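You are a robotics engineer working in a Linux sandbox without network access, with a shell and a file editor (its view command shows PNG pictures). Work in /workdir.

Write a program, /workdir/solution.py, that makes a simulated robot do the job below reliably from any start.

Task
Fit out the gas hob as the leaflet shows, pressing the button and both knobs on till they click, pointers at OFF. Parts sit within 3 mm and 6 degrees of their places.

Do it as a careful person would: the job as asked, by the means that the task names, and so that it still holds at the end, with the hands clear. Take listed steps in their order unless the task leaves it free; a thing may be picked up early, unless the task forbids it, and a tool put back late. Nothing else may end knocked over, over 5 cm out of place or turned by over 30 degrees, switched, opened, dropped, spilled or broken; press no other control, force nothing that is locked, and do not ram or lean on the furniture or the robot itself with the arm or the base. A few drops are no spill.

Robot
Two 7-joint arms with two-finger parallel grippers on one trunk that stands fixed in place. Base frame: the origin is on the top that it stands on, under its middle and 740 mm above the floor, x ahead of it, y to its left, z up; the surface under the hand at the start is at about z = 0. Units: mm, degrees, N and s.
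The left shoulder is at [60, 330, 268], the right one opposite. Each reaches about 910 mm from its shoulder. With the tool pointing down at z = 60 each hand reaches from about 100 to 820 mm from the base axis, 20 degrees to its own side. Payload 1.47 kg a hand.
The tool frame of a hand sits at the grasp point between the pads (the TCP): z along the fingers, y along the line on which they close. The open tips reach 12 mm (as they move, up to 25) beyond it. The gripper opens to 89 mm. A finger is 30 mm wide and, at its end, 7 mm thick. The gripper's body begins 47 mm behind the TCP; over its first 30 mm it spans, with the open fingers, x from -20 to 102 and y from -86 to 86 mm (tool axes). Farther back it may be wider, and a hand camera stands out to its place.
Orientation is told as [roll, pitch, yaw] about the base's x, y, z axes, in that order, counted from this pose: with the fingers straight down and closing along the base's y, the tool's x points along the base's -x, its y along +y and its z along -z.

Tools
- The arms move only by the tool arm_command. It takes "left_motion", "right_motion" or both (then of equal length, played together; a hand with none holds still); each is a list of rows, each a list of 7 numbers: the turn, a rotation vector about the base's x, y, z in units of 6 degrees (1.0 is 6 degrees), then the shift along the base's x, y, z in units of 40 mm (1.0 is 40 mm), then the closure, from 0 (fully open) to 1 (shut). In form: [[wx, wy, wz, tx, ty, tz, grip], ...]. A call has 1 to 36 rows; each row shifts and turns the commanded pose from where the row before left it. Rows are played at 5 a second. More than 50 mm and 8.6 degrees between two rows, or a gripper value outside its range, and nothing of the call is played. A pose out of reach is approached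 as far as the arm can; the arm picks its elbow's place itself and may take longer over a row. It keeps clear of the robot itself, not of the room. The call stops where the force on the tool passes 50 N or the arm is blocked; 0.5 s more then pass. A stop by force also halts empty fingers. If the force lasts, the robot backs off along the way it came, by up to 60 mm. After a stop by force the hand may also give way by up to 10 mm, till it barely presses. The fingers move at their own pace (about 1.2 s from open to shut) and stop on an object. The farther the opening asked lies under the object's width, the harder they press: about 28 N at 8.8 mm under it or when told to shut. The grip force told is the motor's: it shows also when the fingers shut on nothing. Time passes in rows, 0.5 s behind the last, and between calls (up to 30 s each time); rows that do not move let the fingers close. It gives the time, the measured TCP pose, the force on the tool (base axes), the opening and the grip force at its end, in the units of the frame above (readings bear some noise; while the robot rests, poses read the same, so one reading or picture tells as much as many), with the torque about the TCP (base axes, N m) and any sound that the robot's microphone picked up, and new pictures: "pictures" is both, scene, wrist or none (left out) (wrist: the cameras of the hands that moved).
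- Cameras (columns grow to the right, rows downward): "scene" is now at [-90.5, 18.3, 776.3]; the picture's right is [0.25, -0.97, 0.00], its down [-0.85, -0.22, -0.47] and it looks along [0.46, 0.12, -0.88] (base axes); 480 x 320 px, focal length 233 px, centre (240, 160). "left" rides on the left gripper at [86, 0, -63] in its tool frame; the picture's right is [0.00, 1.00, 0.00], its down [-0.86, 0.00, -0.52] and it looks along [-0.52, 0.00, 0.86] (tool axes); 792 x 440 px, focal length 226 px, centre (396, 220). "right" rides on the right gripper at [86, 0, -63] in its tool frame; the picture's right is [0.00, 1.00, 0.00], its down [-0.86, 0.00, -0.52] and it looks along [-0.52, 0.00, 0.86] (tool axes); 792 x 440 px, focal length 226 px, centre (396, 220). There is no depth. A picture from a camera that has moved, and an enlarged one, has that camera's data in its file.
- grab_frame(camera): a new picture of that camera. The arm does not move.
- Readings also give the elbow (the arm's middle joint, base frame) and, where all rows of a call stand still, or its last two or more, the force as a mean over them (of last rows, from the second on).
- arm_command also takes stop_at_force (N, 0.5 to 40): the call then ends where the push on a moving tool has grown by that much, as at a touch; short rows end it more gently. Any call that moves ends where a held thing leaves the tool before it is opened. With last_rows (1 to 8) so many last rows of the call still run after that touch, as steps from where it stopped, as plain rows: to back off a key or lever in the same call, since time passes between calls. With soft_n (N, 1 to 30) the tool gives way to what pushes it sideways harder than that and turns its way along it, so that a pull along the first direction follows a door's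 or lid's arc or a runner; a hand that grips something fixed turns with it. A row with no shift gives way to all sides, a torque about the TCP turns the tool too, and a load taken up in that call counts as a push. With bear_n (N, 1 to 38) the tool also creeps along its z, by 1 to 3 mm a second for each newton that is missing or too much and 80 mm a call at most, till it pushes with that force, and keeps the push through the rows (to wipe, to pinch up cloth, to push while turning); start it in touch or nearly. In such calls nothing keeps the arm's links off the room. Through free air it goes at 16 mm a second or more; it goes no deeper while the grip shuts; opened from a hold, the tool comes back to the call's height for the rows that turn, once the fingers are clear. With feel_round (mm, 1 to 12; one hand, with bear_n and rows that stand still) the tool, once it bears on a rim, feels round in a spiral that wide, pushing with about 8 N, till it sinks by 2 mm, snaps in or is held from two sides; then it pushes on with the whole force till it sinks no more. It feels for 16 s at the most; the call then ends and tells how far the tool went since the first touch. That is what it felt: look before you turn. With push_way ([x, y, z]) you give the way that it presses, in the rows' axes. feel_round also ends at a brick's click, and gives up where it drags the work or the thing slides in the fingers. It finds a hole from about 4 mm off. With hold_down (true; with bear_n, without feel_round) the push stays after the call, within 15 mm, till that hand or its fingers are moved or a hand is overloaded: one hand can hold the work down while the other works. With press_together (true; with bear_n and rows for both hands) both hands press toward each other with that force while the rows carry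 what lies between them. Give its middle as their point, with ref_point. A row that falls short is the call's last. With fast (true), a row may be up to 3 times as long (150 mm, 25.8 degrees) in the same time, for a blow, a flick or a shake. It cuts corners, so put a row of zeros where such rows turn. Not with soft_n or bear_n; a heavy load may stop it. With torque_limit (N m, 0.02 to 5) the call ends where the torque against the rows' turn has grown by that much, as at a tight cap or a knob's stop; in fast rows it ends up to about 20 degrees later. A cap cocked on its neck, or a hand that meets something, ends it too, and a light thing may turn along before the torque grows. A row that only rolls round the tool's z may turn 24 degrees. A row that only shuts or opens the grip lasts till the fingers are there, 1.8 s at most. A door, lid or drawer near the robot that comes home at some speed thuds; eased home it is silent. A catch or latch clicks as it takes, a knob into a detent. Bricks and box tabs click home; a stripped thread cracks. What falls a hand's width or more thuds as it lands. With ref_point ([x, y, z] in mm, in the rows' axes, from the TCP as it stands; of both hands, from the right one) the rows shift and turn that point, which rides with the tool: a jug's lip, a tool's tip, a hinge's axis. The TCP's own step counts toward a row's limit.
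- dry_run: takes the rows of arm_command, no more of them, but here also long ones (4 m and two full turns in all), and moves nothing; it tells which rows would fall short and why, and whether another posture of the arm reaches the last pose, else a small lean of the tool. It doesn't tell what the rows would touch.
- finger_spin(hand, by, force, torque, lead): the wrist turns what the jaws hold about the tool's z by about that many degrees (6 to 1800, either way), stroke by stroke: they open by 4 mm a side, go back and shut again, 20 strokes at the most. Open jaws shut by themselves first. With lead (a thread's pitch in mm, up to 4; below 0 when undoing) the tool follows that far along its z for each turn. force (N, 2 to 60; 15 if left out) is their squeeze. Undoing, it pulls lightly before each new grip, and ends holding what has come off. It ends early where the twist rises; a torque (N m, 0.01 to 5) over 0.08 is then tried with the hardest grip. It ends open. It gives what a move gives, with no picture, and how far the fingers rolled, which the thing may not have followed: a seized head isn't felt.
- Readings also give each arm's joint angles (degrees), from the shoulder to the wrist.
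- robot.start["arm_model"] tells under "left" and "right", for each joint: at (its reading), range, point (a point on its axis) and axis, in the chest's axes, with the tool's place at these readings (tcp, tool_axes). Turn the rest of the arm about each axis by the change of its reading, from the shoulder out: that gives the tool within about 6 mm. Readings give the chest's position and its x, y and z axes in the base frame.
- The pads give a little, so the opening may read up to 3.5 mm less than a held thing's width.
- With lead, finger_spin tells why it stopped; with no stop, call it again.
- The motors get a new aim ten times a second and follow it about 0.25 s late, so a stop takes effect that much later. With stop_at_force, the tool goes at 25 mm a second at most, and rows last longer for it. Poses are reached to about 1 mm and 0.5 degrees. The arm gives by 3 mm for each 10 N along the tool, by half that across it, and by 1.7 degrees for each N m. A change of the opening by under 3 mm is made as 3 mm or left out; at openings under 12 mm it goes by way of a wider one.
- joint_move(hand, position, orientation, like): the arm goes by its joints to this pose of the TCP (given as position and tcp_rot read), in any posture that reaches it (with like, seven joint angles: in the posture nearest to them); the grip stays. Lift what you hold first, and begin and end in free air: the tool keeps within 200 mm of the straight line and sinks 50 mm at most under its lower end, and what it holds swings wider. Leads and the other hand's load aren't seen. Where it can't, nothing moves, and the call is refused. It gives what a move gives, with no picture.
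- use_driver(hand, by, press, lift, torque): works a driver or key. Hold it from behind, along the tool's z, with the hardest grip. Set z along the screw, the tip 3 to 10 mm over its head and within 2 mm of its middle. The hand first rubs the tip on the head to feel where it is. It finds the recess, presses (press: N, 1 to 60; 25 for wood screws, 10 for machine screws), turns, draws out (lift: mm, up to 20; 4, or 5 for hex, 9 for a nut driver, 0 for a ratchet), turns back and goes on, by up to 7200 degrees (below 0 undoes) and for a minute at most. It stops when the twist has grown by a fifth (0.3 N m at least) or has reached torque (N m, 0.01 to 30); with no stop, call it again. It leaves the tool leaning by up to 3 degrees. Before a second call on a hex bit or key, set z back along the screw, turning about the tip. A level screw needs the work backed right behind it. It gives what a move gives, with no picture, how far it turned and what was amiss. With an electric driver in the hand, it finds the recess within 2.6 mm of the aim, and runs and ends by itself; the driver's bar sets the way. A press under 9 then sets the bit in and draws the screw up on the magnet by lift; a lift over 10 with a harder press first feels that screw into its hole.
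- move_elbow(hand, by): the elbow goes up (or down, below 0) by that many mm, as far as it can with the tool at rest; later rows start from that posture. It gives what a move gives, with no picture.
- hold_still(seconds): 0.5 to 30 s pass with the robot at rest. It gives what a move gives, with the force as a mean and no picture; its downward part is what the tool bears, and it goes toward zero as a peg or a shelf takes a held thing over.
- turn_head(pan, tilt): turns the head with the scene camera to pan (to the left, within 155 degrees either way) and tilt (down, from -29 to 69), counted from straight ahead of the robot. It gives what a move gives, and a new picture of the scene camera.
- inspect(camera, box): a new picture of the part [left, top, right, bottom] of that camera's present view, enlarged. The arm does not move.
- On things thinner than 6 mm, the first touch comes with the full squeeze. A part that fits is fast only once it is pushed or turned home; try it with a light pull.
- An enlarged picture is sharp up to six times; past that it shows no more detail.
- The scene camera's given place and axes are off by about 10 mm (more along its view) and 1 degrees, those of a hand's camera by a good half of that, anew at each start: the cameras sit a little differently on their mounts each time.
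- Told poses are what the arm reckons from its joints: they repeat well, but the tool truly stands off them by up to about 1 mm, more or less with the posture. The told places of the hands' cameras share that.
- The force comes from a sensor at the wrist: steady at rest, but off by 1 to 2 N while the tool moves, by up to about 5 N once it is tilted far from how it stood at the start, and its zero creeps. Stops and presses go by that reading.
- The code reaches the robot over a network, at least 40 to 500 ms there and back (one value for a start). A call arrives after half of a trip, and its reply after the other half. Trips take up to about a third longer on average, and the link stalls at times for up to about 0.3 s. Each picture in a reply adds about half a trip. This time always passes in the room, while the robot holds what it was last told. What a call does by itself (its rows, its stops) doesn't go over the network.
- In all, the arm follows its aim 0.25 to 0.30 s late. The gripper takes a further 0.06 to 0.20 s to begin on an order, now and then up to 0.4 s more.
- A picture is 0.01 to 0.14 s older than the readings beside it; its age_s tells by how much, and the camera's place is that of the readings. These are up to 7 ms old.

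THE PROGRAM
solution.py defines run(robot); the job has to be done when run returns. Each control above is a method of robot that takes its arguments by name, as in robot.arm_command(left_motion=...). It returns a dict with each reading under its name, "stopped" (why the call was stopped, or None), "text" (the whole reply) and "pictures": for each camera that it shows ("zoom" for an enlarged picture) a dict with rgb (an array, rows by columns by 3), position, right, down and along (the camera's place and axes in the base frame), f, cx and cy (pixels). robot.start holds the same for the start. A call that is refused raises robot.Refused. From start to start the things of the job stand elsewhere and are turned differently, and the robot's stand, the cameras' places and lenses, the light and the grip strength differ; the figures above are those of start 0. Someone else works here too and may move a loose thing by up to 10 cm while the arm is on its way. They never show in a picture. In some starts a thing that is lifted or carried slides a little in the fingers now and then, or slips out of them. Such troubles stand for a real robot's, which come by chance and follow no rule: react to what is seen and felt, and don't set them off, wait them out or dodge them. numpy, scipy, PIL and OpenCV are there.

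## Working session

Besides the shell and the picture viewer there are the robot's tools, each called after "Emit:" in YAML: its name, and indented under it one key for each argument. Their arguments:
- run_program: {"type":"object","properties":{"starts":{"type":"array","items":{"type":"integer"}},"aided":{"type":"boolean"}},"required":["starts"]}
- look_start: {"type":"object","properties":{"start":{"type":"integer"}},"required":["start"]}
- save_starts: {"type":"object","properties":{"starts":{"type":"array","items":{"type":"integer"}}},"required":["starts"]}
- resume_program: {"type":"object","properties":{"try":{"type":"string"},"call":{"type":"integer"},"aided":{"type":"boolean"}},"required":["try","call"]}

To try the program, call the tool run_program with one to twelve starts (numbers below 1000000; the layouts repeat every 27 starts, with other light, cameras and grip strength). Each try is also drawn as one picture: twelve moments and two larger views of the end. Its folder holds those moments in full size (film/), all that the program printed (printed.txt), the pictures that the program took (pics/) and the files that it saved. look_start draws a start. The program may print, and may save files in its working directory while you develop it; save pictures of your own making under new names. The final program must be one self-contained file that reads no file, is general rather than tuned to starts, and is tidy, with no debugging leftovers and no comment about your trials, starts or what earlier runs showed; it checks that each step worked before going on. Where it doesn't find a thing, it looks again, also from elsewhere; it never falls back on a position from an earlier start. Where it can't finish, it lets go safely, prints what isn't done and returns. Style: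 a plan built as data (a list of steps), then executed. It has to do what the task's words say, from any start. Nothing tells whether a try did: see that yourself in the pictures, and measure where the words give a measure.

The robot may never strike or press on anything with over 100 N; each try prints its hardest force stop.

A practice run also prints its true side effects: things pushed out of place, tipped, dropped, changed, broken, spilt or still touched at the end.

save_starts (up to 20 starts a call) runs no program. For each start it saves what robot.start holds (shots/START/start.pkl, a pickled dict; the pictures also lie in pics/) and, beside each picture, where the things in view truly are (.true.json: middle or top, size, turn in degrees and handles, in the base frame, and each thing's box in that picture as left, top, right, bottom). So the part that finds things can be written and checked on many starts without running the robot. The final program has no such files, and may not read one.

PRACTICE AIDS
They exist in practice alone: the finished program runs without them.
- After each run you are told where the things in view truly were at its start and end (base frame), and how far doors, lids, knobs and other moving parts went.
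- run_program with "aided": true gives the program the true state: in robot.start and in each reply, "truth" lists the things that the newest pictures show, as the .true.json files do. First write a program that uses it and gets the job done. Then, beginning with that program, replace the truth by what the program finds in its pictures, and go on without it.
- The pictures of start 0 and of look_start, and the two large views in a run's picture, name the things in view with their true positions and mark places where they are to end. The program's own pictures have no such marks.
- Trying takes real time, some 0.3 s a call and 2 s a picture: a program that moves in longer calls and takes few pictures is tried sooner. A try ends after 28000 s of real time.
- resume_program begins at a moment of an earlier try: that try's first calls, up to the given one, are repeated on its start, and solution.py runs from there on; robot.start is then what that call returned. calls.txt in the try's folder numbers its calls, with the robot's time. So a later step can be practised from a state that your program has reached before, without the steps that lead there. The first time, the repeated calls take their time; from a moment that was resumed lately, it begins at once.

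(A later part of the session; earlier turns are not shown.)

```bash
cd /workdir && for s in 0 3; do echo "#### $s"; cat runs/021_start$s/out.txt; done
```

```text
#### 0
hob [305.8 206.3] -89.2 leaflet [663.  216.2] parts 9 [-1.7 -0.8  1.4 -0.2  0.4  0.6] [-0.6  1.7  7.   0.   0.5  0.3]
== small crown on its cup call 51 t 101.0 pic 17
   move left 0 [ 127. -104.    0.]  
   SLID pic 20 [ 0.4 -0.5 -0.8] tilt 0.6 0.92 0.82
   SLID pic 23 [ 1.3 -0.3 -1.5] tilt 0.8 0.73 0.80
   72 138.1 arm_command left [305.8, 165.9, 79.4] [0.5, 0.6, 160.2] w 45.5 the left tool went since the first touch: [0.5, 0.9, -1.1] stopped in row 2 (left hand): it sank and bears again, or is held from two sides; the commanded pose is now the measured one
   home True [ 0.2 -0.8  0.7]
   on seat True [-0.5  0.7] -0.0 0.80 1.00
== large crown on its cup call 75 t 140.8 pic 25
   move left 0 [173. 491.   0.]  
   REFUSED 91 joint_move {'hand': 'left', 'position': [105.0, 850.0, 157.0], 'orientation': [29.0, 31.0, -53.0], 'like': [-2.0, 21.0, -79.0, 136.0, 102.0, 15.0, -50.0]} it found no way there; nothing moved
   home True [-0.  -0.6 -0.2]
   on seat True [0.6 0.6] -0.0 0.79 1.00
== small cap on its crown call 110 t 192.2 pic 33
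   move left 0 [ 114. -200.    0.]  
   home True [0.7 0.1 0.1]
   on seat True [ 0.4 -0.5] 0.0 0.88 1.00
== large cap on its crown call 134 t 224.1 pic 41
   move left 0 [316. 647.   0.]  
   SLID pic 45 [1.2 0.  0.8] tilt 0.5 0.96 0.91
   SLID pic 47 [-1.5  0.2 -1. ] tilt 0.1 0.90 0.91
   home True [ 0.7 -0.2  0. ]
   on seat True [ 1. -0.] 0.0 1.00 1.00
== pan support over the small burner call 158 t 255.9 pic 49
   move left 0 [492. 573.   0.]  
pan support over the small burner: the fingers did not get hold of the pan support
   move left 0 [492. 573.   0.]  
pan support over the small burner: the pan support is no longer where it was
   move left 0 [416. 603.   0.]  
   home True [ 0.5  0.3 -0.1]
   on seat True [ 1.  -0.5] 0.2 0.91 0.83
== pan support over the large burner call 195 t 303.4 pic 60
   move left 0 [ 399. -221.    0.]  
   home True [-0.2 -0.6  0. ]
   on seat True [0.4 0.3] -0.1 0.88 0.84
== rear knob, pointer at OFF call 220 t 336.3 pic 68
   move left 0 [393. -71.   0.]  
   242 369.6 arm_command left [379.9, 25.5, 77.2] [0.2, 0.2, 136.0] w 36.0 the left tool went since the first touch: [-0.3, 1.3, -8.9] stopped in row 2 (left hand): it sank and bears again, or is held from two sides; the commanded pose is now the measured one
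   home True [-1.1 -0.7  0.1]
   on seat True [-0.1  1. ] -0.0 0.81 1.00
   250 386.1 arm_command left [380.9, 23.4, 92.3] [0.1, -0.1, 136.1] w 0.0 heard: snap stopped in row 25 (left hand): touch; 
   on seat True [0.5 0.3] -0.5 0.87 1.00
== front knob, pointer at OFF call 252 t 387.4 pic 77
   move left 0 [147. 567.   0.]  
   SLID pic 81 [0.8 0.1 0.2] tilt 1.2 0.84 0.70
   277 426.1 arm_command left [306.0, 23.2, 77.7] [-0.2, -0.4, 135.6] w 36.0 the left tool went since the first touch: [-0.6, 1.3, -9.1] stopped in row 2 (left hand): it sank and bears again, or is held from two sides; the commanded pose is now the measured one
   home True [-1.1  0.2  0.1]
   on seat True [-0.6  0.6] 0.3 0.81 1.00
   285 442.5 arm_command left [307.1, 22.9, 92.1] [-0.2, -0.3, 135.6] w 0.0 heard: snap stopped in row 23 (left hand): touch; 
   on seat True [0.2 0.4] 1.3 0.85 1.00
== spark button call 287 t 443.8 pic 86
   move left 0 [ 232. -218.    0.]  
   308 473.7 arm_command left [234.1, 23.9, 75.9] [0.1, 0.3, 120.5] w 22.0 the left tool went since the first touch: [-1.2, 0.7, -6.2] stopped in row 2 (left hand): it sank and bears again, or is held from two sides; the commanded pose is now the measured one
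   home True [-1.4  0.1  0.3]
   on seat True [-0.1  0.3] -0.0 0.79 1.00
   314 483.4 arm_command left [234.8, 21.9, 86.1] [0.1, 0.2, 120.5] w 0.0 heard: snap stopped in row 16 (left hand): touch; 
   on seat True [ 0.1 -0.5] -0.0 0.72 1.00
   on seat True [ 0.6 -1.1] 0.0 0.81 1.00
   on seat True [ 1.7 -0.4] -0.0 0.67 1.00
   on seat True [ 0.1 -1.1] 0.2 0.87 1.00
   on seat True [ 0.5 -1.9] -0.3 0.78 0.79
   on seat True [ 0.1 -0.5] -1.0 0.90 1.00
   on seat True [-0.1 -0.5] 0.6 0.88 1.00
   on seat False [ 0.4 -0.6] -0.0 0.49 1.00
Not done: spark button
real s 783 cpu 35
#### 3
hob [323.5 104.5] -85.6 leaflet [659.9 105.7] parts 9 [ -1.3   1.4 -12.4  -0.1  -0.   -0.1] [  0.6   5.5 -12.8   0.2  -0.   -0.5]
== small crown on its cup call 52 t 113.3 pic 17
   move left 0 [  92. -128.    0.]  
   SLID pic 21 [-0.2 -0.  -1. ] tilt 0.6 0.74 0.78
   home True [0.2 1.  0.8]
   on seat True [ 0.  -0.6] -0.0 0.77 1.00
== large crown on its cup call 75 t 150.5 pic 25
   move left 0 [ 98. 460.   0.]  
   SLID pic 31 [ 2.  -0.2 -0.8] tilt 0.4 0.76 0.87
   home True [ 0.7 -0.2  0.6]
   on seat True [-1.2  0.7] 0.0 0.74 1.00
== small cap on its crown call 104 t 197.2 pic 33
   move left 0 [ 218. -256.    0.]  
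   home True [1.  0.1 0.1]
   on seat True [ 1.1 -0.9] -0.0 0.94 1.00
== large cap on its crown call 129 t 235.8 pic 41
   move right 0 [ 55. 133.   0.]  
   home True [ 0.2 -0.2  0.7]
   on seat True [-0.1 -0.2] -0.0 0.96 1.00
== pan support over the small burner call 163 t 296.1 pic 49
   move right 0 [ 481. -246.    0.]  
pan support over the small burner: the fingers did not get hold of the pan support
   move right 0 [ 481. -246.    0.]  
pan support over the small burner: the pan support is no longer where it was
   move right 0 [ 492. -304.    0.]  
   home True [ 0.4 -0.2  0.2]
   on seat True [0.4 0.6] -0.3 0.90 0.82
== pan support over the large burner call 199 t 348.0 pic 60
   move left 0 [485. 479.   0.]  
   SLID pic 66 [-0.5  0.7 -0.5] tilt 0.2 0.81 0.66
   home True [0.2 0.2 0.3]
   on seat True [ 0.9 -0.1] -0.1 0.91 0.84
== rear knob, pointer at OFF call 229 t 400.7 pic 68
   move left 0 [ 333. -266.    0.]  
   SLID pic 72 [0.6 0.1 1.5] tilt 0.3 0.98 0.70
   home True [-0.1 -0.2  0.8]
   on seat True [-0.2  0. ] 4.1 0.84 1.00
   258 454.5 arm_command left [409.3, -71.3, 92.3] [0.0, -0.4, 111.6] w 0.0 heard: snap stopped in row 26 (left hand): touch; 
   on seat True [ 0.2 -0.3] 3.7 0.89 1.00
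== front knob, pointer at OFF call 260 t 455.9 pic 77
   move right 24 [155. 259.   0.] [147.  81.] 
front knob, pointer at OFF: the knob needs another grip
   move right 12 [154. 257.   0.] [147.  81.] 
   280 507.8 arm_command right [154.3, 258.9, 98.3] [-0.1, 12.1, 18.0] w 51.7 right hand out of reach, approached as far as the arm can: row 3 (row 3: the arm would meet the robot's body; short by 3.0 mm and 0.0 degrees)
   287 517.5 arm_command right [154.6, 258.4, 97.9] [-0.1, 12.2, 19.8] w 51.7 right hand out of reach, approached as far as the arm can: row 3 (row 3: the arm would meet the robot's body; short by 3.0 mm and 0.0 degrees)
   295 531.0 arm_command right [154.6, 258.2, 70.5] [0.2, 11.8, 18.3] w 51.7 right hand out of reach, approached as far as the arm can: row 5 (row 5: the arm would meet the robot's body; short by 8.0 mm and 0.0 degrees)
   305 547.8 arm_command right [154.6, 258.2, 71.2] [0.0, 11.8, 18.1] w 51.7 right hand out of reach, approached as far as the arm can: row 5 (row 5: the arm would meet the robot's body; short by 8.0 mm and 0.0 degrees)
front knob, pointer at OFF: the hand does not get down to the knob
   move right 12 [156. 259.   0.] [147.  81.] 
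front knob, pointer at OFF: no free route for the arm
   move right 12 [156. 259.   0.] [147.  81.] 
   320 594.5 arm_command right [154.3, 258.9, 98.5] [-0.2, 12.2, 18.5] w 51.7 right hand out of reach, approached as far as the arm can: row 3 (row 3: the arm would meet the robot's body; short by 3.0 mm and 0.0 degrees)
   326 603.6 arm_command right [154.4, 258.2, 68.0] [-0.1, 12.0, 18.2] w 51.7 right hand out of reach, approached as far as the arm can: row 5 (row 5: the arm would meet the robot's body; short by 5.0 mm and 0.0 degrees)
   327 604.7 arm_command right [154.5, 257.8, 74.5] [-0.1, 11.9, 18.1] w 51.7 right hand out of reach, approached as far as the arm can: row 1 (row 1: the arm would meet the robot's body; short by 12.0 mm and 0.0 degrees)
   331 609.4 arm_command right [154.1, 258.4, 98.3] [-0.1, 12.0, 18.2] w 51.7 right hand out of reach, approached as far as the arm can: row 3 (row 3: the arm would meet the robot's body; short by 3.0 mm and 0.0 degrees)
front knob, pointer at OFF: the knob needs another grip
   move right -12 [155. 259.   0.] [147.  81.] 
   move right 0 [147.  81.   0.]  
   REFUSED 366 joint_move {'hand': 'right', 'position': [-70.0, -752.0, 197.0], 'orientation': [-0.0, -0.0, 52.0], 'like': [-25.0, -17.0, -77.0, 125.0, -19.0, 60.0, 36.0]} it found no way there; nothing moved
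   home True [-0.5 -0.5  0.4]
   on seat True [-0.2  0.5] -2.2 0.76 1.00
   386 718.5 arm_command right [336.5, -76.7, 92.5] [0.1, -0.3, 139.9] w 0.0 heard: snap stopped in row 25 (right hand): touch; 
   on seat True [0.2 0.1] -1.7 0.77 1.00
== spark button call 388 t 720.1 pic 98
   move left 0 [ 237. -200.    0.]  
   SLID pic 102 [ 0.8 -0.1  0.2] tilt 0.8 0.97 0.50
   418 778.3 arm_command left [264.3, -82.0, 76.0] [-0.1, -0.6, 109.3] w 21.6 the left tool went since the first touch: [-0.6, 0.9, -6.0] stopped in row 2 (left hand): it sank and bears again, or is held from two sides; the commanded pose is now the measured one
   home True [-1.4  0.5 -0.2]
   on seat True [-0.4 -0. ] 0.0 0.84 1.00
   426 795.8 arm_command left [264.6, -82.1, 86.1] [-0.1, -0.7, 109.4] w 0.0 heard: snap stopped in row 24 (left hand): touch; 
   on seat True [-0.4 -0.4] -0.0 0.69 1.00
   on seat True [ 1.1 -1.9] 0.0 0.78 1.00
   on seat True [-0.  -0.7] -0.0 0.66 1.00
   on seat True [-0.1 -0.6] -0.2 0.91 0.91
   on seat True [ 0.1 -1.8] -0.1 0.85 1.00
   on seat True [-0.3 -0.9] 3.9 0.96 1.00
   on seat True [-0.1 -1. ] -1.7 0.96 1.00
   on seat False [-0.4 -0.6] -0.0 0.53 1.00
Not done: spark button
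real s 1219 cpu 72
```

```bash
cd /workdir && for s in 4 7; do echo "#### $s"; cat runs/021_start$s/out.txt; done
```

```text
#### 4
hob [384.6 405.5] -128.5 leaflet [662.2 194.9] parts 9 [-1.3 -7.6 13.1 -0.6 -0.1  0.6] [-2.9 -0.  -5.4 -0.   0.8 -0. ]
== small crown on its cup call 58 t 102.4 pic 17
   move left 0 [104. 202.   0.]  
   REFUSED 75 joint_move {'hand': 'left', 'position': [426.0, 157.0, 200.0], 'orientation': [-34.0, -33.0, 12.0], 'like': [43.0, -27.0, -8.0, 161.0, 85.0, -1.0, 131.0]} it found no way there; nothing moved
   SLID pic 23 [ 0.4  0.  -1.1] tilt 0.3 0.77 0.83
   home True [-0.   0.8  1.2]
   on seat True [ 0.5 -0.1] 0.0 0.74 1.00
== large crown on its cup call 90 t 144.1 pic 25
   move left 0 [429. 737.   0.]  
   home True [-0.6  0.7 -0.4]
   on seat True [ 0.2 -0.3] -0.0 0.71 1.00
== small cap on its crown call 114 t 170.8 pic 33
   move left 0 [356.  69.   0.]  
   home True [-0.2 -0.6 -0.1]
   on seat True [-0.8  0.6] -0.0 0.96 1.00
== large cap on its crown call 138 t 197.0 pic 41
   move left 0 [548. 644.   0.]  
   SLID pic 43 [-0.3 -0.2 -0. ] tilt 0.0 0.62 0.96
   home True [ 0.8 -0.6 -0. ]
   on seat True [ 0.  -0.4] -0.0 0.98 1.00
== pan support over the small burner call 162 t 222.5 pic 49
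   move left 0 [291. -97.   0.]  
   home True [ 0.9  0.2 -0.2]
   on seat True [0.4 0.6] -0.2 0.86 0.84
== pan support over the large burner call 188 t 253.4 pic 57
   move left 12 [824. 486.   0.]  
   home True [ 0.4 -0.4 -0.1]
   on seat True [ 0.  -0.4] -0.1 0.89 0.98
== rear knob, pointer at OFF call 214 t 286.1 pic 65
   move left 0 [323. 625.   0.]  
   236 317.6 arm_command left [326.4, 217.9, 77.1] [0.1, 0.1, 157.1] w 35.5 the left tool went since the first touch: [-2.3, -0.6, -10.0] stopped in row 2 (left hand): it sank and bears again, or is held from two sides; the commanded pose is now the measured one
   home True [-1.6  1.5 -0. ]
   on seat True [-1.4 -0.4] 0.1 0.79 1.00
   244 332.2 arm_command left [329.0, 218.2, 92.7] [-0.1, -0.4, 157.1] w 0.0 heard: snap stopped in row 21 (left hand): touch; 
   on seat True [-0.3 -0.8] 0.7 0.81 1.00
== front knob, pointer at OFF call 246 t 333.4 pic 74
   move right 0 [168.  80.   0.]  
   277 382.9 arm_command right [269.7, 261.4, 77.5] [-0.1, 1.0, -98.0] w 35.9 the right tool went since the first touch: [-0.9, -2.1, -9.7] stopped in row 2 (right hand): it sank and bears again, or is held from two sides; the commanded pose is now the measured one
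   home True [-2.2 -0.9 -0.1]
   on seat True [-0.5 -1. ] 0.9 0.90 1.00
   287 404.0 arm_command right [270.4, 264.5, 91.8] [-0.2, 0.1, -98.0] w 0.0 heard: snap stops so far: 1, the hardest at 52 N stopped in row 17 (right hand): the force on the tool passed its limit at 52 N (the readings are from after the stop); the commanded pose is now the measured one
   288 405.2 arm_command right [270.8, 264.6, 144.6] [-0.2, 0.4, -97.9] w 0.0 stops so far: 1, the hardest at 52 N
   on seat True [-1.1 -0.5] 1.1 0.92 1.00
== spark button call 289 t 405.2 pic 83
   move right 0 [45. 93.  0.]  
   290 408.0 arm_command right [271.0, 264.2, 143.9] [-0.2, 0.3, -98.0] w 38.1 stops so far: 1, the hardest at 52 N
   291 409.8 joint_move right [135.3, 205.2, 175.7] [-7.6, -1.2, -124.4] w 38.1 stops so far: 1, the hardest at 52 N
   292 411.2 joint_move right [45.0, 93.0, 142.8] [-0.1, 0.0, -149.9] w 38.1 stops so far: 1, the hardest at 52 N
   294 412.4 arm_command right [48.2, 92.7, 142.8] [-0.1, -0.1, -149.8] w 38.1 stops so far: 1, the hardest at 52 N
   295 414.0 arm_command right [47.3, 93.0, 60.7] [-0.1, -0.1, -149.8] w 38.1 stops so far: 1, the hardest at 52 N
   297 415.1 arm_command right [47.5, 93.0, 61.0] [-0.1, -0.1, -149.8] w 38.1 stops so far: 1, the hardest at 52 N
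   298 417.1 arm_command right [47.4, 92.4, 30.8] [-0.1, -0.1, -149.8] w 38.1 stops so far: 1, the hardest at 52 N
   299 418.5 arm_command right [47.5, 92.5, 30.9] [-0.1, 0.0, -149.8] w 21.8 stops so far: 1, the hardest at 52 N
   301 421.3 arm_command right [47.3, 92.7, 143.0] [-0.1, -0.1, -149.8] w 21.8 stops so far: 1, the hardest at 52 N
   303 423.3 joint_move right [236.3, 22.5, 235.2] [-0.2, 0.0, -158.0] w 21.8 stops so far: 1, the hardest at 52 N
   304 424.8 joint_move right [226.8, 175.9, 259.8] [-4.0, 1.2, -114.9] w 21.8 stops so far: 1, the hardest at 52 N
   305 426.3 joint_move right [214.3, 308.8, 142.5] [0.0, 0.1, -83.5] w 21.8 stops so far: 1, the hardest at 52 N
   307 427.9 arm_command right [214.5, 307.8, 97.2] [0.0, -0.4, -83.5] w 21.8 stops so far: 1, the hardest at 52 N
   310 429.6 arm_command right [213.7, 308.9, 86.5] [0.0, -0.4, -83.5] w 21.8 stops so far: 1, the hardest at 52 N
   311 430.4 arm_command right [215.0, 309.2, 86.7] [0.0, -0.4, -83.6] w 21.8 stops so far: 1, the hardest at 52 N
   312 432.0 arm_command right [214.4, 307.9, 82.6] [0.0, -0.5, -83.5] w 21.8 stops so far: 1, the hardest at 52 N stopped in row 5 (right hand): touch; 
   313 434.8 arm_command right [213.7, 306.8, 76.1] [-0.1, 0.2, -83.6] w 21.8 the right tool went since the first touch: [-0.8, -1.4, -6.6] stops so far: 1, the hardest at 52 N stopped in row 2 (right hand): it sank and bears again, or is held from two sides; the commanded pose is now the measured one
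   home True [-1.8 -0.9  0.8]
   314 435.8 arm_command right [213.5, 306.8, 74.9] [-0.1, 0.2, -83.6] w 31.8 stops so far: 1, the hardest at 52 N
   315 437.2 arm_command right [213.2, 306.9, 142.2] [-0.1, 0.3, -83.6] w 31.8 stops so far: 1, the hardest at 52 N
   on seat True [-0.8 -1.8] 0.0 0.78 1.00
   317 438.8 arm_command right [213.3, 307.0, 142.1] [-0.1, 0.2, -83.6] w 0.0 stops so far: 1, the hardest at 52 N
   318 440.0 arm_command right [214.0, 309.1, 91.7] [-0.1, 0.2, -83.6] w 0.0 stops so far: 1, the hardest at 52 N
   319 444.4 arm_command right [213.6, 309.2, 85.8] [0.0, 0.0, -83.6] w 0.0 heard: snap stops so far: 1, the hardest at 52 N stopped in row 19 (right hand): touch; 
   320 445.6 arm_command right [214.4, 308.9, 142.3] [0.0, 0.1, -83.6] w 0.0 stops so far: 1, the hardest at 52 N
   on seat True [-1.3 -1.3] -0.0 0.71 1.00
   322 449.4 joint_move right [301.0, 315.7, 214.8] [-0.1, 0.1, 110.5] w 0.0 stops so far: 1, the hardest at 52 N
   324 452.1 joint_move right [259.5, 225.3, 214.8] [-0.1, 0.1, -159.7] w 0.0 stops so far: 1, the hardest at 52 N
   326 455.1 joint_move right [350.1, 184.1, 215.0] [-0.2, 0.2, -69.3] w 0.0 stops so far: 1, the hardest at 52 N
   328 457.8 joint_move right [391.2, 274.9, 215.4] [0.1, 0.1, 20.4] w 0.0 stops so far: 1, the hardest at 52 N
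   on seat True [-2.1 -0.2] -0.0 0.80 1.00
   on seat False [-0.7 -0.8] -0.0 0.56 1.00
   on seat True [-1.8 -1. ] -0.2 0.90 1.00
   on seat True [-2.1 -1.4] 0.0 0.83 1.00
   on seat True [-1.  -1.1] -0.2 0.89 1.00
   on seat True [-1.2 -1. ] 0.8 0.94 1.00
   on seat True [-1.2 -1.4] -0.0 0.70 1.00
Not done: large cap on its crown
real s 748 cpu 30
#### 7
hob [ 469.4 -328.8] 52.6 leaflet [676.6   0.3] parts 9 [  5.1   5.  -10.3  -0.1  -0.2  -0.5] [-3.2  2.3  4.1 -0.4 -0.2 -0.4]
== small crown on its cup call 51 t 93.0 pic 15
   move right 0 [ 656. -658.    0.]  
   home True [ 0.5 -0.6  0.2]
   on seat True [0.2 0.8] 0.0 0.76 1.00
== large crown on its cup call 83 t 139.8 pic 23
   move right 0 [ 304. -223.    0.]  
   104 168.5 arm_command right [385.7, -436.0, 77.3] [0.3, 0.6, 159.7] w 60.1 the right tool went since the first touch: [-1.0, -0.2, -0.8] stopped in row 2 (right hand): it sank and bears again, or is held from two sides; the commanded pose is now the measured one
   home True [-0.6  1.  -0.8]
   on seat True [-0.8 -0.8] -0.0 0.76 1.00
== small cap on its crown call 107 t 170.9 pic 31
   move right 0 [ 725. -500.    0.]  
   home True [ 0.9  0.2 -0.1]
   on seat True [ 1.2 -0.3] 0.0 0.96 1.00
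== large cap on its crown call 132 t 198.6 pic 39
   move right 0 [122. -52.   0.]  
   SLID pic 43 [ 0.2 -0.5 -0.7] tilt 0.7 0.98 1.00
   home True [ 0.9 -0.1  0.2]
   on seat True [ 1.3 -0.5] 0.0 1.00 1.00
== pan support over the small burner call 157 t 228.3 pic 47
   move right 0 [343. 177.   0.]  
pan support over the small burner: the pan support is no longer where it was
   move right 0 [373. 226.   0.]  
   home True [ 0.7 -0.1 -0. ]
   on seat True [ 1.2 -0.4] -0.2 0.89 0.82
== pan support over the large burner call 189 t 266.3 pic 57
   move right 12 [ 831. -328.    0.]  
   home True [-0.2  0.   0.4]
   on seat True [0.9 0.4] -0.0 0.87 0.95
== rear knob, pointer at OFF call 214 t 295.7 pic 65
   move right 0 [236. -82.   0.]  
   235 324.7 arm_command right [521.8, -139.8, 77.7] [0.2, 0.5, -157.4] w 36.0 the right tool went since the first touch: [-0.7, -0.3, -8.7] stopped in row 2 (right hand): it sank and bears again, or is held from two sides; the commanded pose is now the measured one
   home True [-0.7 -0.3 -0. ]
   on seat True [-0.2 -0. ] -1.8 0.82 1.00
   243 340.9 arm_command right [522.8, -139.3, 91.8] [0.2, 0.3, -157.4] w 0.0 heard: snap stopped in row 26 (right hand): touch; 
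   on seat True [0.6 0.3] -2.3 0.87 1.00
== front knob, pointer at OFF call 245 t 342.1 pic 74
   move right 0 [ 594. -475.    0.]  
   home True [-0.1 -0.1 -0. ]
   on seat True [0.5 0.2] -2.2 0.85 1.00
   273 384.5 arm_command right [581.3, -184.7, 91.7] [-0.1, -0.4, -128.7] w 0.0 heard: snap stopped in row 26 (right hand): touch; 
   on seat True [0.4 0.5] -0.8 0.85 1.00
== spark button call 275 t 385.7 pic 83
   move right 0 [ 636. -437.    0.]  
   296 413.9 arm_command right [638.0, -227.7, 75.5] [0.0, 0.0, -172.4] w 21.7 the right tool went since the first touch: [-1.2, -0.5, -6.3] stopped in row 2 (right hand): it sank and bears again, or is held from two sides; the commanded pose is now the measured one
   home True [-1.2 -0.  -0. ]
   on seat True [-0.5 -0.1] 0.0 0.81 1.00
   304 430.4 arm_command right [639.8, -227.4, 85.4] [0.0, -0.3, -172.4] w 0.0 heard: snap
   on seat True [ 0.1 -0.2] 0.0 0.64 1.00
   on seat True [ 1.5 -0.2] 0.0 0.98 1.00
   on seat True [ 0.7 -0.2] -0.0 0.79 1.00
   on seat True [ 0.7 -0.4] -0.4 0.91 0.80
   on seat True [ 0.9 -0.3] -0.0 0.92 0.90
   on seat True [ 0.2 -0.4] -2.2 0.95 1.00
   on seat True [ 0.4 -0.2] -0.8 0.85 1.00
   on seat True [ 0.  -0.8] 0.0 0.80 1.00
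The hob is fitted out.
real s 724 cpu 31
```

View /workdir/runs/021_start3/film.png

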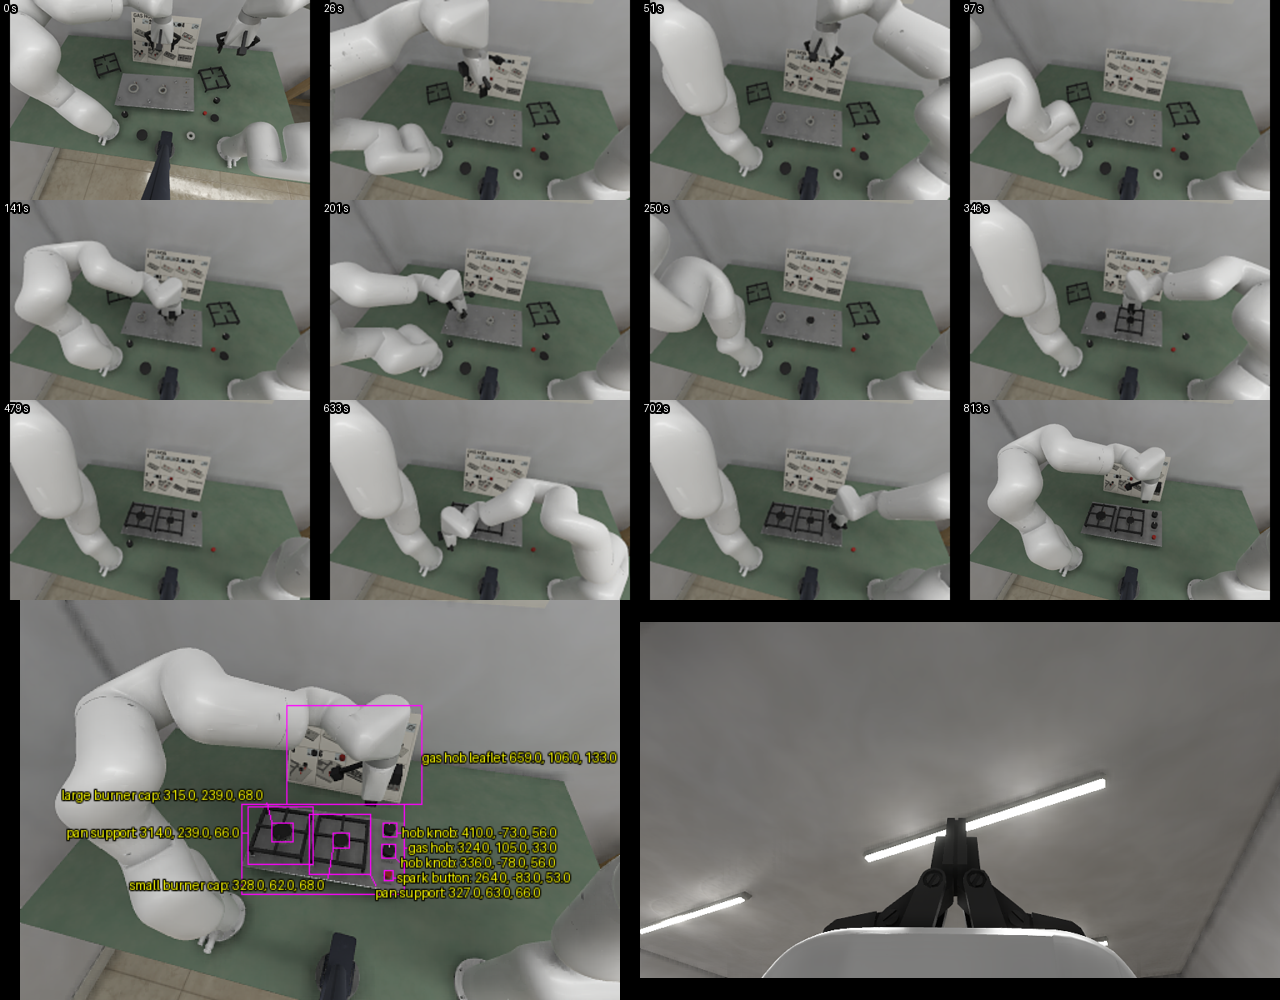

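```bash
cd /workdir && ls runs/021_start3 runs/021_start3/film; ls runs/021_start3/pics | head -5; head -c 600 runs/021_start3/printed.txt; cat src/f_find.py
```

```text
runs/021_start3:
calls.txt
film
film.png
log.pkl
out.txt
pics
printed.txt
solution.py

runs/021_start3/film:
00_0s.png
01_26s.png
02_51s.png
03_97s.png
04_141s.png
05_201s.png
06_250s.png
07_346s.png
08_479s.png
09_633s.png
10_702s.png
11_813s.png
000_left.json
000_left.png
000_right.json
000_right.png
000_scene.json
# ----------------------------------------------------------------------------------------------------
# Finding things in pictures

# Mixes of the colours in which the ground is brighter than a thing of that colour.
CONTRASTS = {"steel": 7 * GREEN, "light": 3 * GREEN - 1.5 * GREY, "dark": 3 * GREEN + 1.5 * GREY,
             "red": -1.5 * RED}
MOUNT_ERROR = np.array([5.0, 5.0, 5.0, 0.6, 0.6, 0.6])
LEVEL_LEEWAY = np.array([15.0, 15.0, 0, 0, 0, 8.0])     # of a thing that stands on something level
FAINTEST_EDGE = 0.22
CLOSE_BY = 260.0
OUTLINE, SPOT, RIM = range(3)


def box(x, y, z):
    return np.array(list(itertools.product(x, y, z)), float)


def lathed(*profile):
    return np.vstack([ring(radius, z, 48) for radius, z in profile])


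def circle(centre, radius, z):
    return ring(radius, z, int(np.clip(2 * radius, 10, 48))) + [*centre, 0]


@dataclass
class Shape:
    """How a thing looks: the corners of its convex solids, and closed lines round its finer features."""
    colour: str
    solids: list
    spots: tuple = ()       # darker than what is round them; drawn counterclockwise
    rims: tuple = ()        # darker or brighter, as the light falls
    spacing: float = 3.0

    def edges(self, eye):
        """Points on the edges seen from `eye`, the edges' directions there, and the sort of each edge."""
        def flat(points):
            return (points[:, :2] - eye[:2]) / np.maximum(eye[2] - points[:, 2:], 1)

        hulls = [solid[cv2.convexHull(flat(solid).astype(np.float32), returnPoints=False).ravel()]
                 for solid in self.solids]
        loops = [*hulls, *self.spots, *self.rims]
        starts, spans = np.vstack(loops), np.vstack([np.roll(loop, -1, 0) - loop for loop in loops])
        counts = np.maximum(np.round(norm(spans) / self.spacing), 1).astype(int)
        side = np.repeat(np.arange(len(counts)), counts)
        shares = (np.arange(len(side)) - (np.cumsum(counts) - counts)[side] + 0.5) / counts[side]
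        points = starts[side] + shares[:, None] * spans[side]
        owner = np.repeat(np.arange(len(loops)), [len(loop) for loop in loops])[side]
        sorts = np.repeat([OUTLINE, SPOT, RIM], [len(hulls), len(self.spots), len(self.rims)])[owner]
        keep = np.ones(len(points), bool)
        for index, corners in enumerate(map(flat, hulls)):
            outward = unit(np.roll(corners, -1, 0) - corners) @ [[0, -1], [1, 0]]
            beyond = (flat(points) @ outward.T - (corners * outward).sum(1)).max(1)
            keep &= (sorts != OUTLINE) | (owner == index) | (beyond * (eye[2] - points[:, 2]) > 1)
        return points[keep], unit(spans[side])[keep], sorts[keep]

    def stencil(self, yaw, cell, band):
        """Weights that give 1 on a map where the shape is 1 and the ground round it is 0."""
        plans = [solid @ turn(Z, yaw)[:2].T / cell for solid in self.solids]
        reach, pen = math.ceil(band / cell), cv2.getStructuringElement
        half = math.ceil(np.abs(np.vstack(plans)).max()) + reach + 1
        body = np.zeros((2 * half + 1,) * 2, np.uint8)
        for plan in plans:
            cv2.fillConvexPoly(body, cv2.convexHull(((plan + half) * 16).astype(np.int32)), 1, shift=4)
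        pen = pen(cv2.MORPH_ELLIPSE, (2 * reach + 1,) * 2)
        inner, outer = body - cv2.erode(body, pen), cv2.dilate(body, pen) - body
        return (inner / inner.sum() - outer / outer.sum()).astype(np.float32)


def all_round(points, count):
    return [points @ turn(Z, angle).T for angle in np.arange(count) * 360 / count]


def support_shape():
    quarter = [box((69.1, 78.8), (-78.8, 78.8), (28.1, 37.8)), box((25, 78.8), (-3.9, 3.9), (39.8, 47.9)),
               lathed((4, 0), (4, 28))[::4] + [SUPPORT_LEG, SUPPORT_LEG, 0]]
    return Shape("dark", [solid for piece in quarter for solid in all_round(piece, 4)], spacing=5.0)


def crown_shape(radius):
    inner, outer = radius - 1.7, radius + 0.1
    slot = np.array([(inner, 0.75, 20), (inner, -0.75, 20), (outer, -0.75, 19.5), (outer, 0.75, 19.5)])
    return Shape("light", [lathed((radius - 0.2, 19.3))], all_round(slot, 24), [circle((0, 0), radius - 14.6, 19.4)])


def hob_shape():
    plate = box(*np.outer(PLATE_HALF, (-1, 1)), (40, PLATE_Z))
    body = box(*np.outer(PLATE_HALF - 15, (-1, 1)), (0, 40))
    rims = [circle(LARGE_CUP, radius, CUP_Z - 0.4) for radius in (21.3, 31.8)]
    rims += [circle(SMALL_CUP, radius, CUP_Z - 0.4) for radius in (15.0, 24.8)]
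    rims += [circle(xy, radius, 47.0) for xy in SOCKETS for radius in (6.0, 8.8)]
    return Shape("steel", [plate, body], [circle(xy, 2.55, PLATE_Z + 0.7) for xy in OFF_DOTS], rims, 6.0)


def leaflet_solid():
    (length, depth), ridge = LEAFLET_HALF, LEAFLET_HALF[1] - LEAFLET_LEAN * LEAFLET_HEIGHT
    return np.vstack([box((-length, length), (-depth, depth), [0]),
                      box((-length, length), [ridge], [LEAFLET_HEIGHT])])


HOB_SHAPE, LEAFLET_SHAPE = hob_shape(), Shape("light", [leaflet_solid()], spacing=10.0)
SHAPES = {SUPPORT: support_shape(), LARGE_CROWN: crown_shape(30), SMALL_CROWN: crown_shape(23),
          LARGE_CAP: Shape("dark", [lathed((29.9, 7.1), (29.9, 14.2), (28.2, 16))]),
          SMALL_CAP: Shape("dark", [lathed((22.9, 7.1), (22.9, 14.2), (21.1, 16))]),
          KNOB: Shape("dark", [lathed((18, 0), (17.7, 22), (15.7, 24))]),
          BUTTON: Shape("red", [lathed((10.9, 0), (10.7, 16), (8.7, 18))])}


@dataclass
class Match:
    """Where a picture shows the edges of a shape."""
    view: View
    points: np.ndarray      # in the shape's frame
    pixels: np.ndarray
    normals: np.ndarray
    looked_for: int         # how many edge points are in sight
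    in_all: int

    def misses(self, pose, mount=None):
        return ((self.view.project(apply(pose, self.points), mount) - self.pixels) * self.normals).sum(1)


def match_edges(view, shape, pose, reach, blocks=()):
    """Looks for each edge of the shape within `reach` mm of where the pose puts it."""
    points, ways, sorts = shape.edges(apply(inverse(pose), view.eye))
    in_all, shown = len(points), view.shows(apply(pose, points), blocks)
    shown &= (sorts == OUTLINE) | (view.scale(apply(pose, points)) * shape.spacing > 2.5)
    if shown.sum() < 6:
        return None
    points, ways, sorts = points[shown], ways[shown], sorts[shown]
    pixels = view.project(apply(pose, points))
    normals = unit(view.project(apply(pose, points + 0.1 * ways)) - pixels) @ [[0, 1], [-1, 0]]
    spans = np.maximum(reach * view.scale(apply(pose, points)), 1.5)
    steps = np.linspace(-1, 1, 2 * int(np.clip(2 * np.median(spans), 4, 24)) + 1)
    probes = pixels[:, None] + (spans[:, None] * steps)[..., None] * normals[:, None]
    inner, outer = (sample(view.colours, probes + side * normals[:, None]) for side in (-1, 1))
    change = (outer - inner) / ((outer + inner) @ GREY / 2).mean(1)[:, None, None]
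    brighter = 2.5 * change @ GREY
    strength = np.choose(sorts[:, None], [change @ CONTRASTS[shape.colour], brighter, np.abs(brighter)])
    best = np.argmax(strength * (1 - 0.4 * steps ** 2), 1)
    at = np.clip(best, 1, len(steps) - 2)
    before, peak, after = (strength[np.arange(len(at)), at + i] for i in (-1, 0, 1))
    finer = np.clip((before - after) / (2 * np.minimum(before - 2 * peak + after, -1e-6)), -1, 1)
    pixels += (spans * (steps[at] + finer * (steps[1] - steps[0])))[:, None] * normals
    found = (best == at) & (peak > FAINTEST_EDGE)
    return Match(view, points[found], pixels[found], normals[found], len(points), in_all)


@dataclass
class Fit:
    pose: np.ndarray
    agreement: float = 0.0      # the share of the edges in sight that were found in their place
    in_sight: float = 0.0       # the share of the edges in sight, in the best picture

    @property
    def sureness(self):
        return self.agreement * min(1.0, 0.5 + self.in_sight)

    @property
    def is_sure(self):
        return self.sureness > 0.6


def fit_shape(views, shape, pose, leeway, reaches, blocks=(), pivot=None, cameras=()):
    """Moves a pose until the shape's edges lie on those in the pictures.

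    `leeway` is the likely shift and turn along the axes of `pivot`, by default the shape's own.
    The mounts of the given cameras are corrected along with the pose.
    """
    pivot = pose if pivot is None else pivot
    held_at, scales = inverse(pivot) @ pose, np.concatenate([leeway] + [MOUNT_ERROR] * len(cameras))
    state = np.concatenate([np.zeros(6)] + [camera.mount / MOUNT_ERROR for camera in cameras])
    free = np.flatnonzero(scales)

    def unpack(state):
        change, *mounts = (state * scales).reshape(-1, 6)
        return pivot @ make_pose(change[:3], rotation_by(change[3:])) @ held_at, dict(zip(cameras, mounts))

    def misses(state):
        pose, mounts = unpack(state)
        return np.concatenate([match.misses(pose, mounts.get(match.view.camera)) for match in matches])

    for reach in reaches:
        matches = list(filter(None, (match_edges(view, shape, pose, reach, blocks) for view in views)))
        if sum(len(match.points) for match in matches) < 6:
            return Fit(pose)
        scale = np.concatenate([match.view.scale(apply(pose, match.points)) for match in matches])
        errors, step = misses(state), np.zeros(len(free))
        slopes = np.stack([misses(state + 0.01 * nudge) - errors for nudge in np.eye(len(state))[free]], 1) / 0.01
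        for width in np.array([1, 0.5, 0.3, 0.2, 0.15]) * reach:
            left = errors + slopes @ step
            weights = 1 / (1 + (left / np.maximum(width * scale, 0.4)) ** 2) ** 2 / (1 + (0.7 * scale) ** 2)
            normal = (slopes.T * weights) @ slopes + np.eye(len(free))
            step = -np.linalg.solve(normal, slopes.T @ (weights * errors) + state[free])
        state[free] += step
        pose, mounts = unpack(state)
        for camera, mount in mounts.items():
            camera.mount = mount
    agreeing = np.abs(errors + slopes @ step) < np.maximum(0.8, 0.8 * scale)
    return Fit(pose, agreeing.sum() / sum(match.looked_for for match in matches),
               max(match.looked_for / match.in_all for match in matches))


def solid_map(views, grid, bench, blocks=()):
    """For each point of a level grid: 0.5 where a thing is seen, -0.5 where the bench is, 0 where neither."""
    total, weight = np.zeros(grid.shape[:2]), np.full(grid.shape[:2], 1e-4)
    for view in views:
        share = view.shows(grid, blocks) * (view.scale(grid) * unit(view.eye - grid)[..., 2]) ** 2
        total, weight = total + share * (0.5 - view.at(view.bench, grid)), weight + share
    return (total / weight * bench.holds(grid)).astype(np.float32)


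def likely_places(solid, grid, shape, yaws, band, least):
    """Upright poses at which the shape stands out in such a map, the clearest first."""
    cell = norm(grid[0, 1] - grid[0, 0])
    scores = np.array([cv2.filter2D(solid, -1, shape.stencil(yaw, cell, band), borderType=cv2.BORDER_CONSTANT)
                       for yaw in yaws])
    best = scores.max(0)
    peaks = np.argwhere((best > least) & (best == cv2.dilate(best, np.ones((9, 9)))))
    return [upright(*grid[i, j, :2], 0, yaws[np.argmax(scores[:, i, j])])
            for i, j in sorted(peaks, key=lambda peak: -best[tuple(peak)])]


def bench_grid(bench, cell, z, around=None):
    """A level grid over the whole bench, or else close round a point."""
    corners = apply(bench.top, box(*np.outer(bench.top_half, (-1, 1)), [0]))[:, :2]
    low, high = corners.min(0), corners.max(0)
    return level_grid(*((low, high) if around is None else (around[:2] - CLOSE_BY, around[:2] + CLOSE_BY)), cell, z)


def find_hob(views, bench):
    """The rough pose of the hob's plate, either way round, or None."""
    grid = bench_grid(bench, 6, PLATE_Z)
    places = likely_places(solid_map(views, grid, bench), grid, HOB_SHAPE, range(0, 180, 3), 24, 0.5)
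    return places[0] if places else None


def calibrate_on_hob(views, rough, cameras):
    """Fits the hob and the cameras' mounts together. The cups and sockets tell which end is which."""
    fit = fit_shape(views, HOB_SHAPE, rough, LEVEL_LEEWAY, (16, 10, 6, 4), cameras=cameras)
    fit = max((fit_shape(views, HOB_SHAPE, fit.pose @ upright(0, 0, 0, yaw), LEVEL_LEEWAY, (2,)) for yaw in (0, 180)),
              key=lambda fit: fit.agreement)
    return fit_shape(views, HOB_SHAPE, fit.pose, LEVEL_LEEWAY, (2.5, 1.5, 1.5), cameras=cameras)


def find_leaflet(views, bench):
    """The pose of the leaflet, which stands with its back to the wall, or None."""
    views = [view for view in views if view.eye[2] > LEAFLET_HEIGHT + 50]
    grid, blocks = bench_grid(bench, 6, 0), bench.hob_blocks()[:1]
    yaws = yaw_of(bench.top) + np.arange(-45, 46, 3)
    places = likely_places(solid_map(views, grid, bench, blocks), grid, LEAFLET_SHAPE, yaws, 24, 0.2)
    fits = [fit_shape(views, LEAFLET_SHAPE, place, LEVEL_LEEWAY, (40, 25, 12, 6, 4), blocks) for place in places[:4]]
    return max(fits, key=lambda fit: fit.agreement).pose if fits else None


def best_views(views, point, blocks, count=3):
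    """The pictures that show a point, the closest first."""
    showing = [view for view in views if view.shows(point + ring(12, 0, 4), blocks).mean() > 0.6]
    return sorted(showing, key=lambda view: -view.scale(point) * unit(view.eye - point)[2])[:count]


def fit_part(views, kind, pose, reaches, blocks=()):
    """Fits an upright part that stands at about that pose."""
    fit = fit_shape(views, SHAPES[kind], pose, LEVEL_LEEWAY, reaches, blocks)
    if kind is KNOB and fit.agreement:
        fit.pose = turned_to_pointer(views, fit.pose)
    return fit


def turned_to_pointer(views, pose):
    """A knob's pose, turned about its axis so that its y runs along the white pointer."""
    angles = np.arange(-180, 180, 2.0)
    rays = apply(pose, np.linspace((0, 6, KNOB.height), (0, 13, KNOB.height), 6) @ turn(Z, -angles))
    light = sum(view.at(view.shade, rays).mean(1) * view.scale(pose[:3, 3]) ** 2 for view in views)
    return pose @ upright(0, 0, 0, angles[np.argmax(gaussian_filter1d(light, 4, mode="wrap"))])


def fit_held(view, grip, tool, tolerance):
    """Fits a part in the fingers. Unless it looks to be where it was, it may have slid or swung."""
    kind, expected = grip.kind, tool @ inverse(grip.tool)
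    fit = fit_shape([view], SHAPES[kind], expected, LEVEL_LEEWAY, (4, 3, 2, 1.5))
    if not fit.is_sure or apart(fit.pose, expected) > tolerance:
        pads = tool @ upright(0, 0, tip_reach(kind.width) - 4)
        swings = (0, 10, -10, 20, -20, 32, -32) if kind is SUPPORT else (0,)
        guesses = [raised(pads @ make_pose(np.zeros(3), turn(Y, swing)) @ inverse(pads) @ expected, height)
                   for swing in swings for height in (0, -5, 5)]
        fits = [fit_shape([view], SHAPES[kind], guess, np.array([4, 2, 4, 1, 6, 8.0]), (8, 5, 3, 2, 1.5), pivot=pads)
                for guess in guesses]
        fit = max(fits, key=lambda fit: fit.sureness)
    if kind is KNOB:
        fit.pose = turned_to_pointer([view], fit.pose)
    return fit


def looks_gone(views, part, blocks):
    """Whether a picture shows the bare bench where the part was."""
    points = apply(part.pose, part_spheres(part.kind)[:, :3])
    return any(view.shows(points, blocks).mean() > 0.7 and np.median(view.at(view.bench, points)) > 0.7
               for view in views)


def find_parts(views, bench, around=None):
    """The parts that stand on the bench in these pictures, as (kind, fit), the surest first."""
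    blocks, sightings = bench.screens(), []
    for kinds, z, yaws in (([SUPPORT], 34, range(0, 90, 4)), (ROUND_KINDS, 14, [0])):
        grid = bench_grid(bench, 4, z, around)
        solid = solid_map(views, grid, bench, blocks)
        for kind in kinds:
            for place in likely_places(solid, grid, SHAPES[kind], yaws, 8, 0.25)[:12]:
                closest = best_views(views, raised(place, z)[:3, 3], blocks)
                sightings.append((kind, fit_part(closest, kind, place, (9, 6, 4, 2), blocks)))
    kept = []
    for kind, fit in sorted(sightings, key=lambda sighting: -sighting[1].sureness):
        if fit.is_sure and all(apart(fit.pose, other.pose) > 25 for _, other in kept):
            kept.append((kind, fit))
    return kept
```

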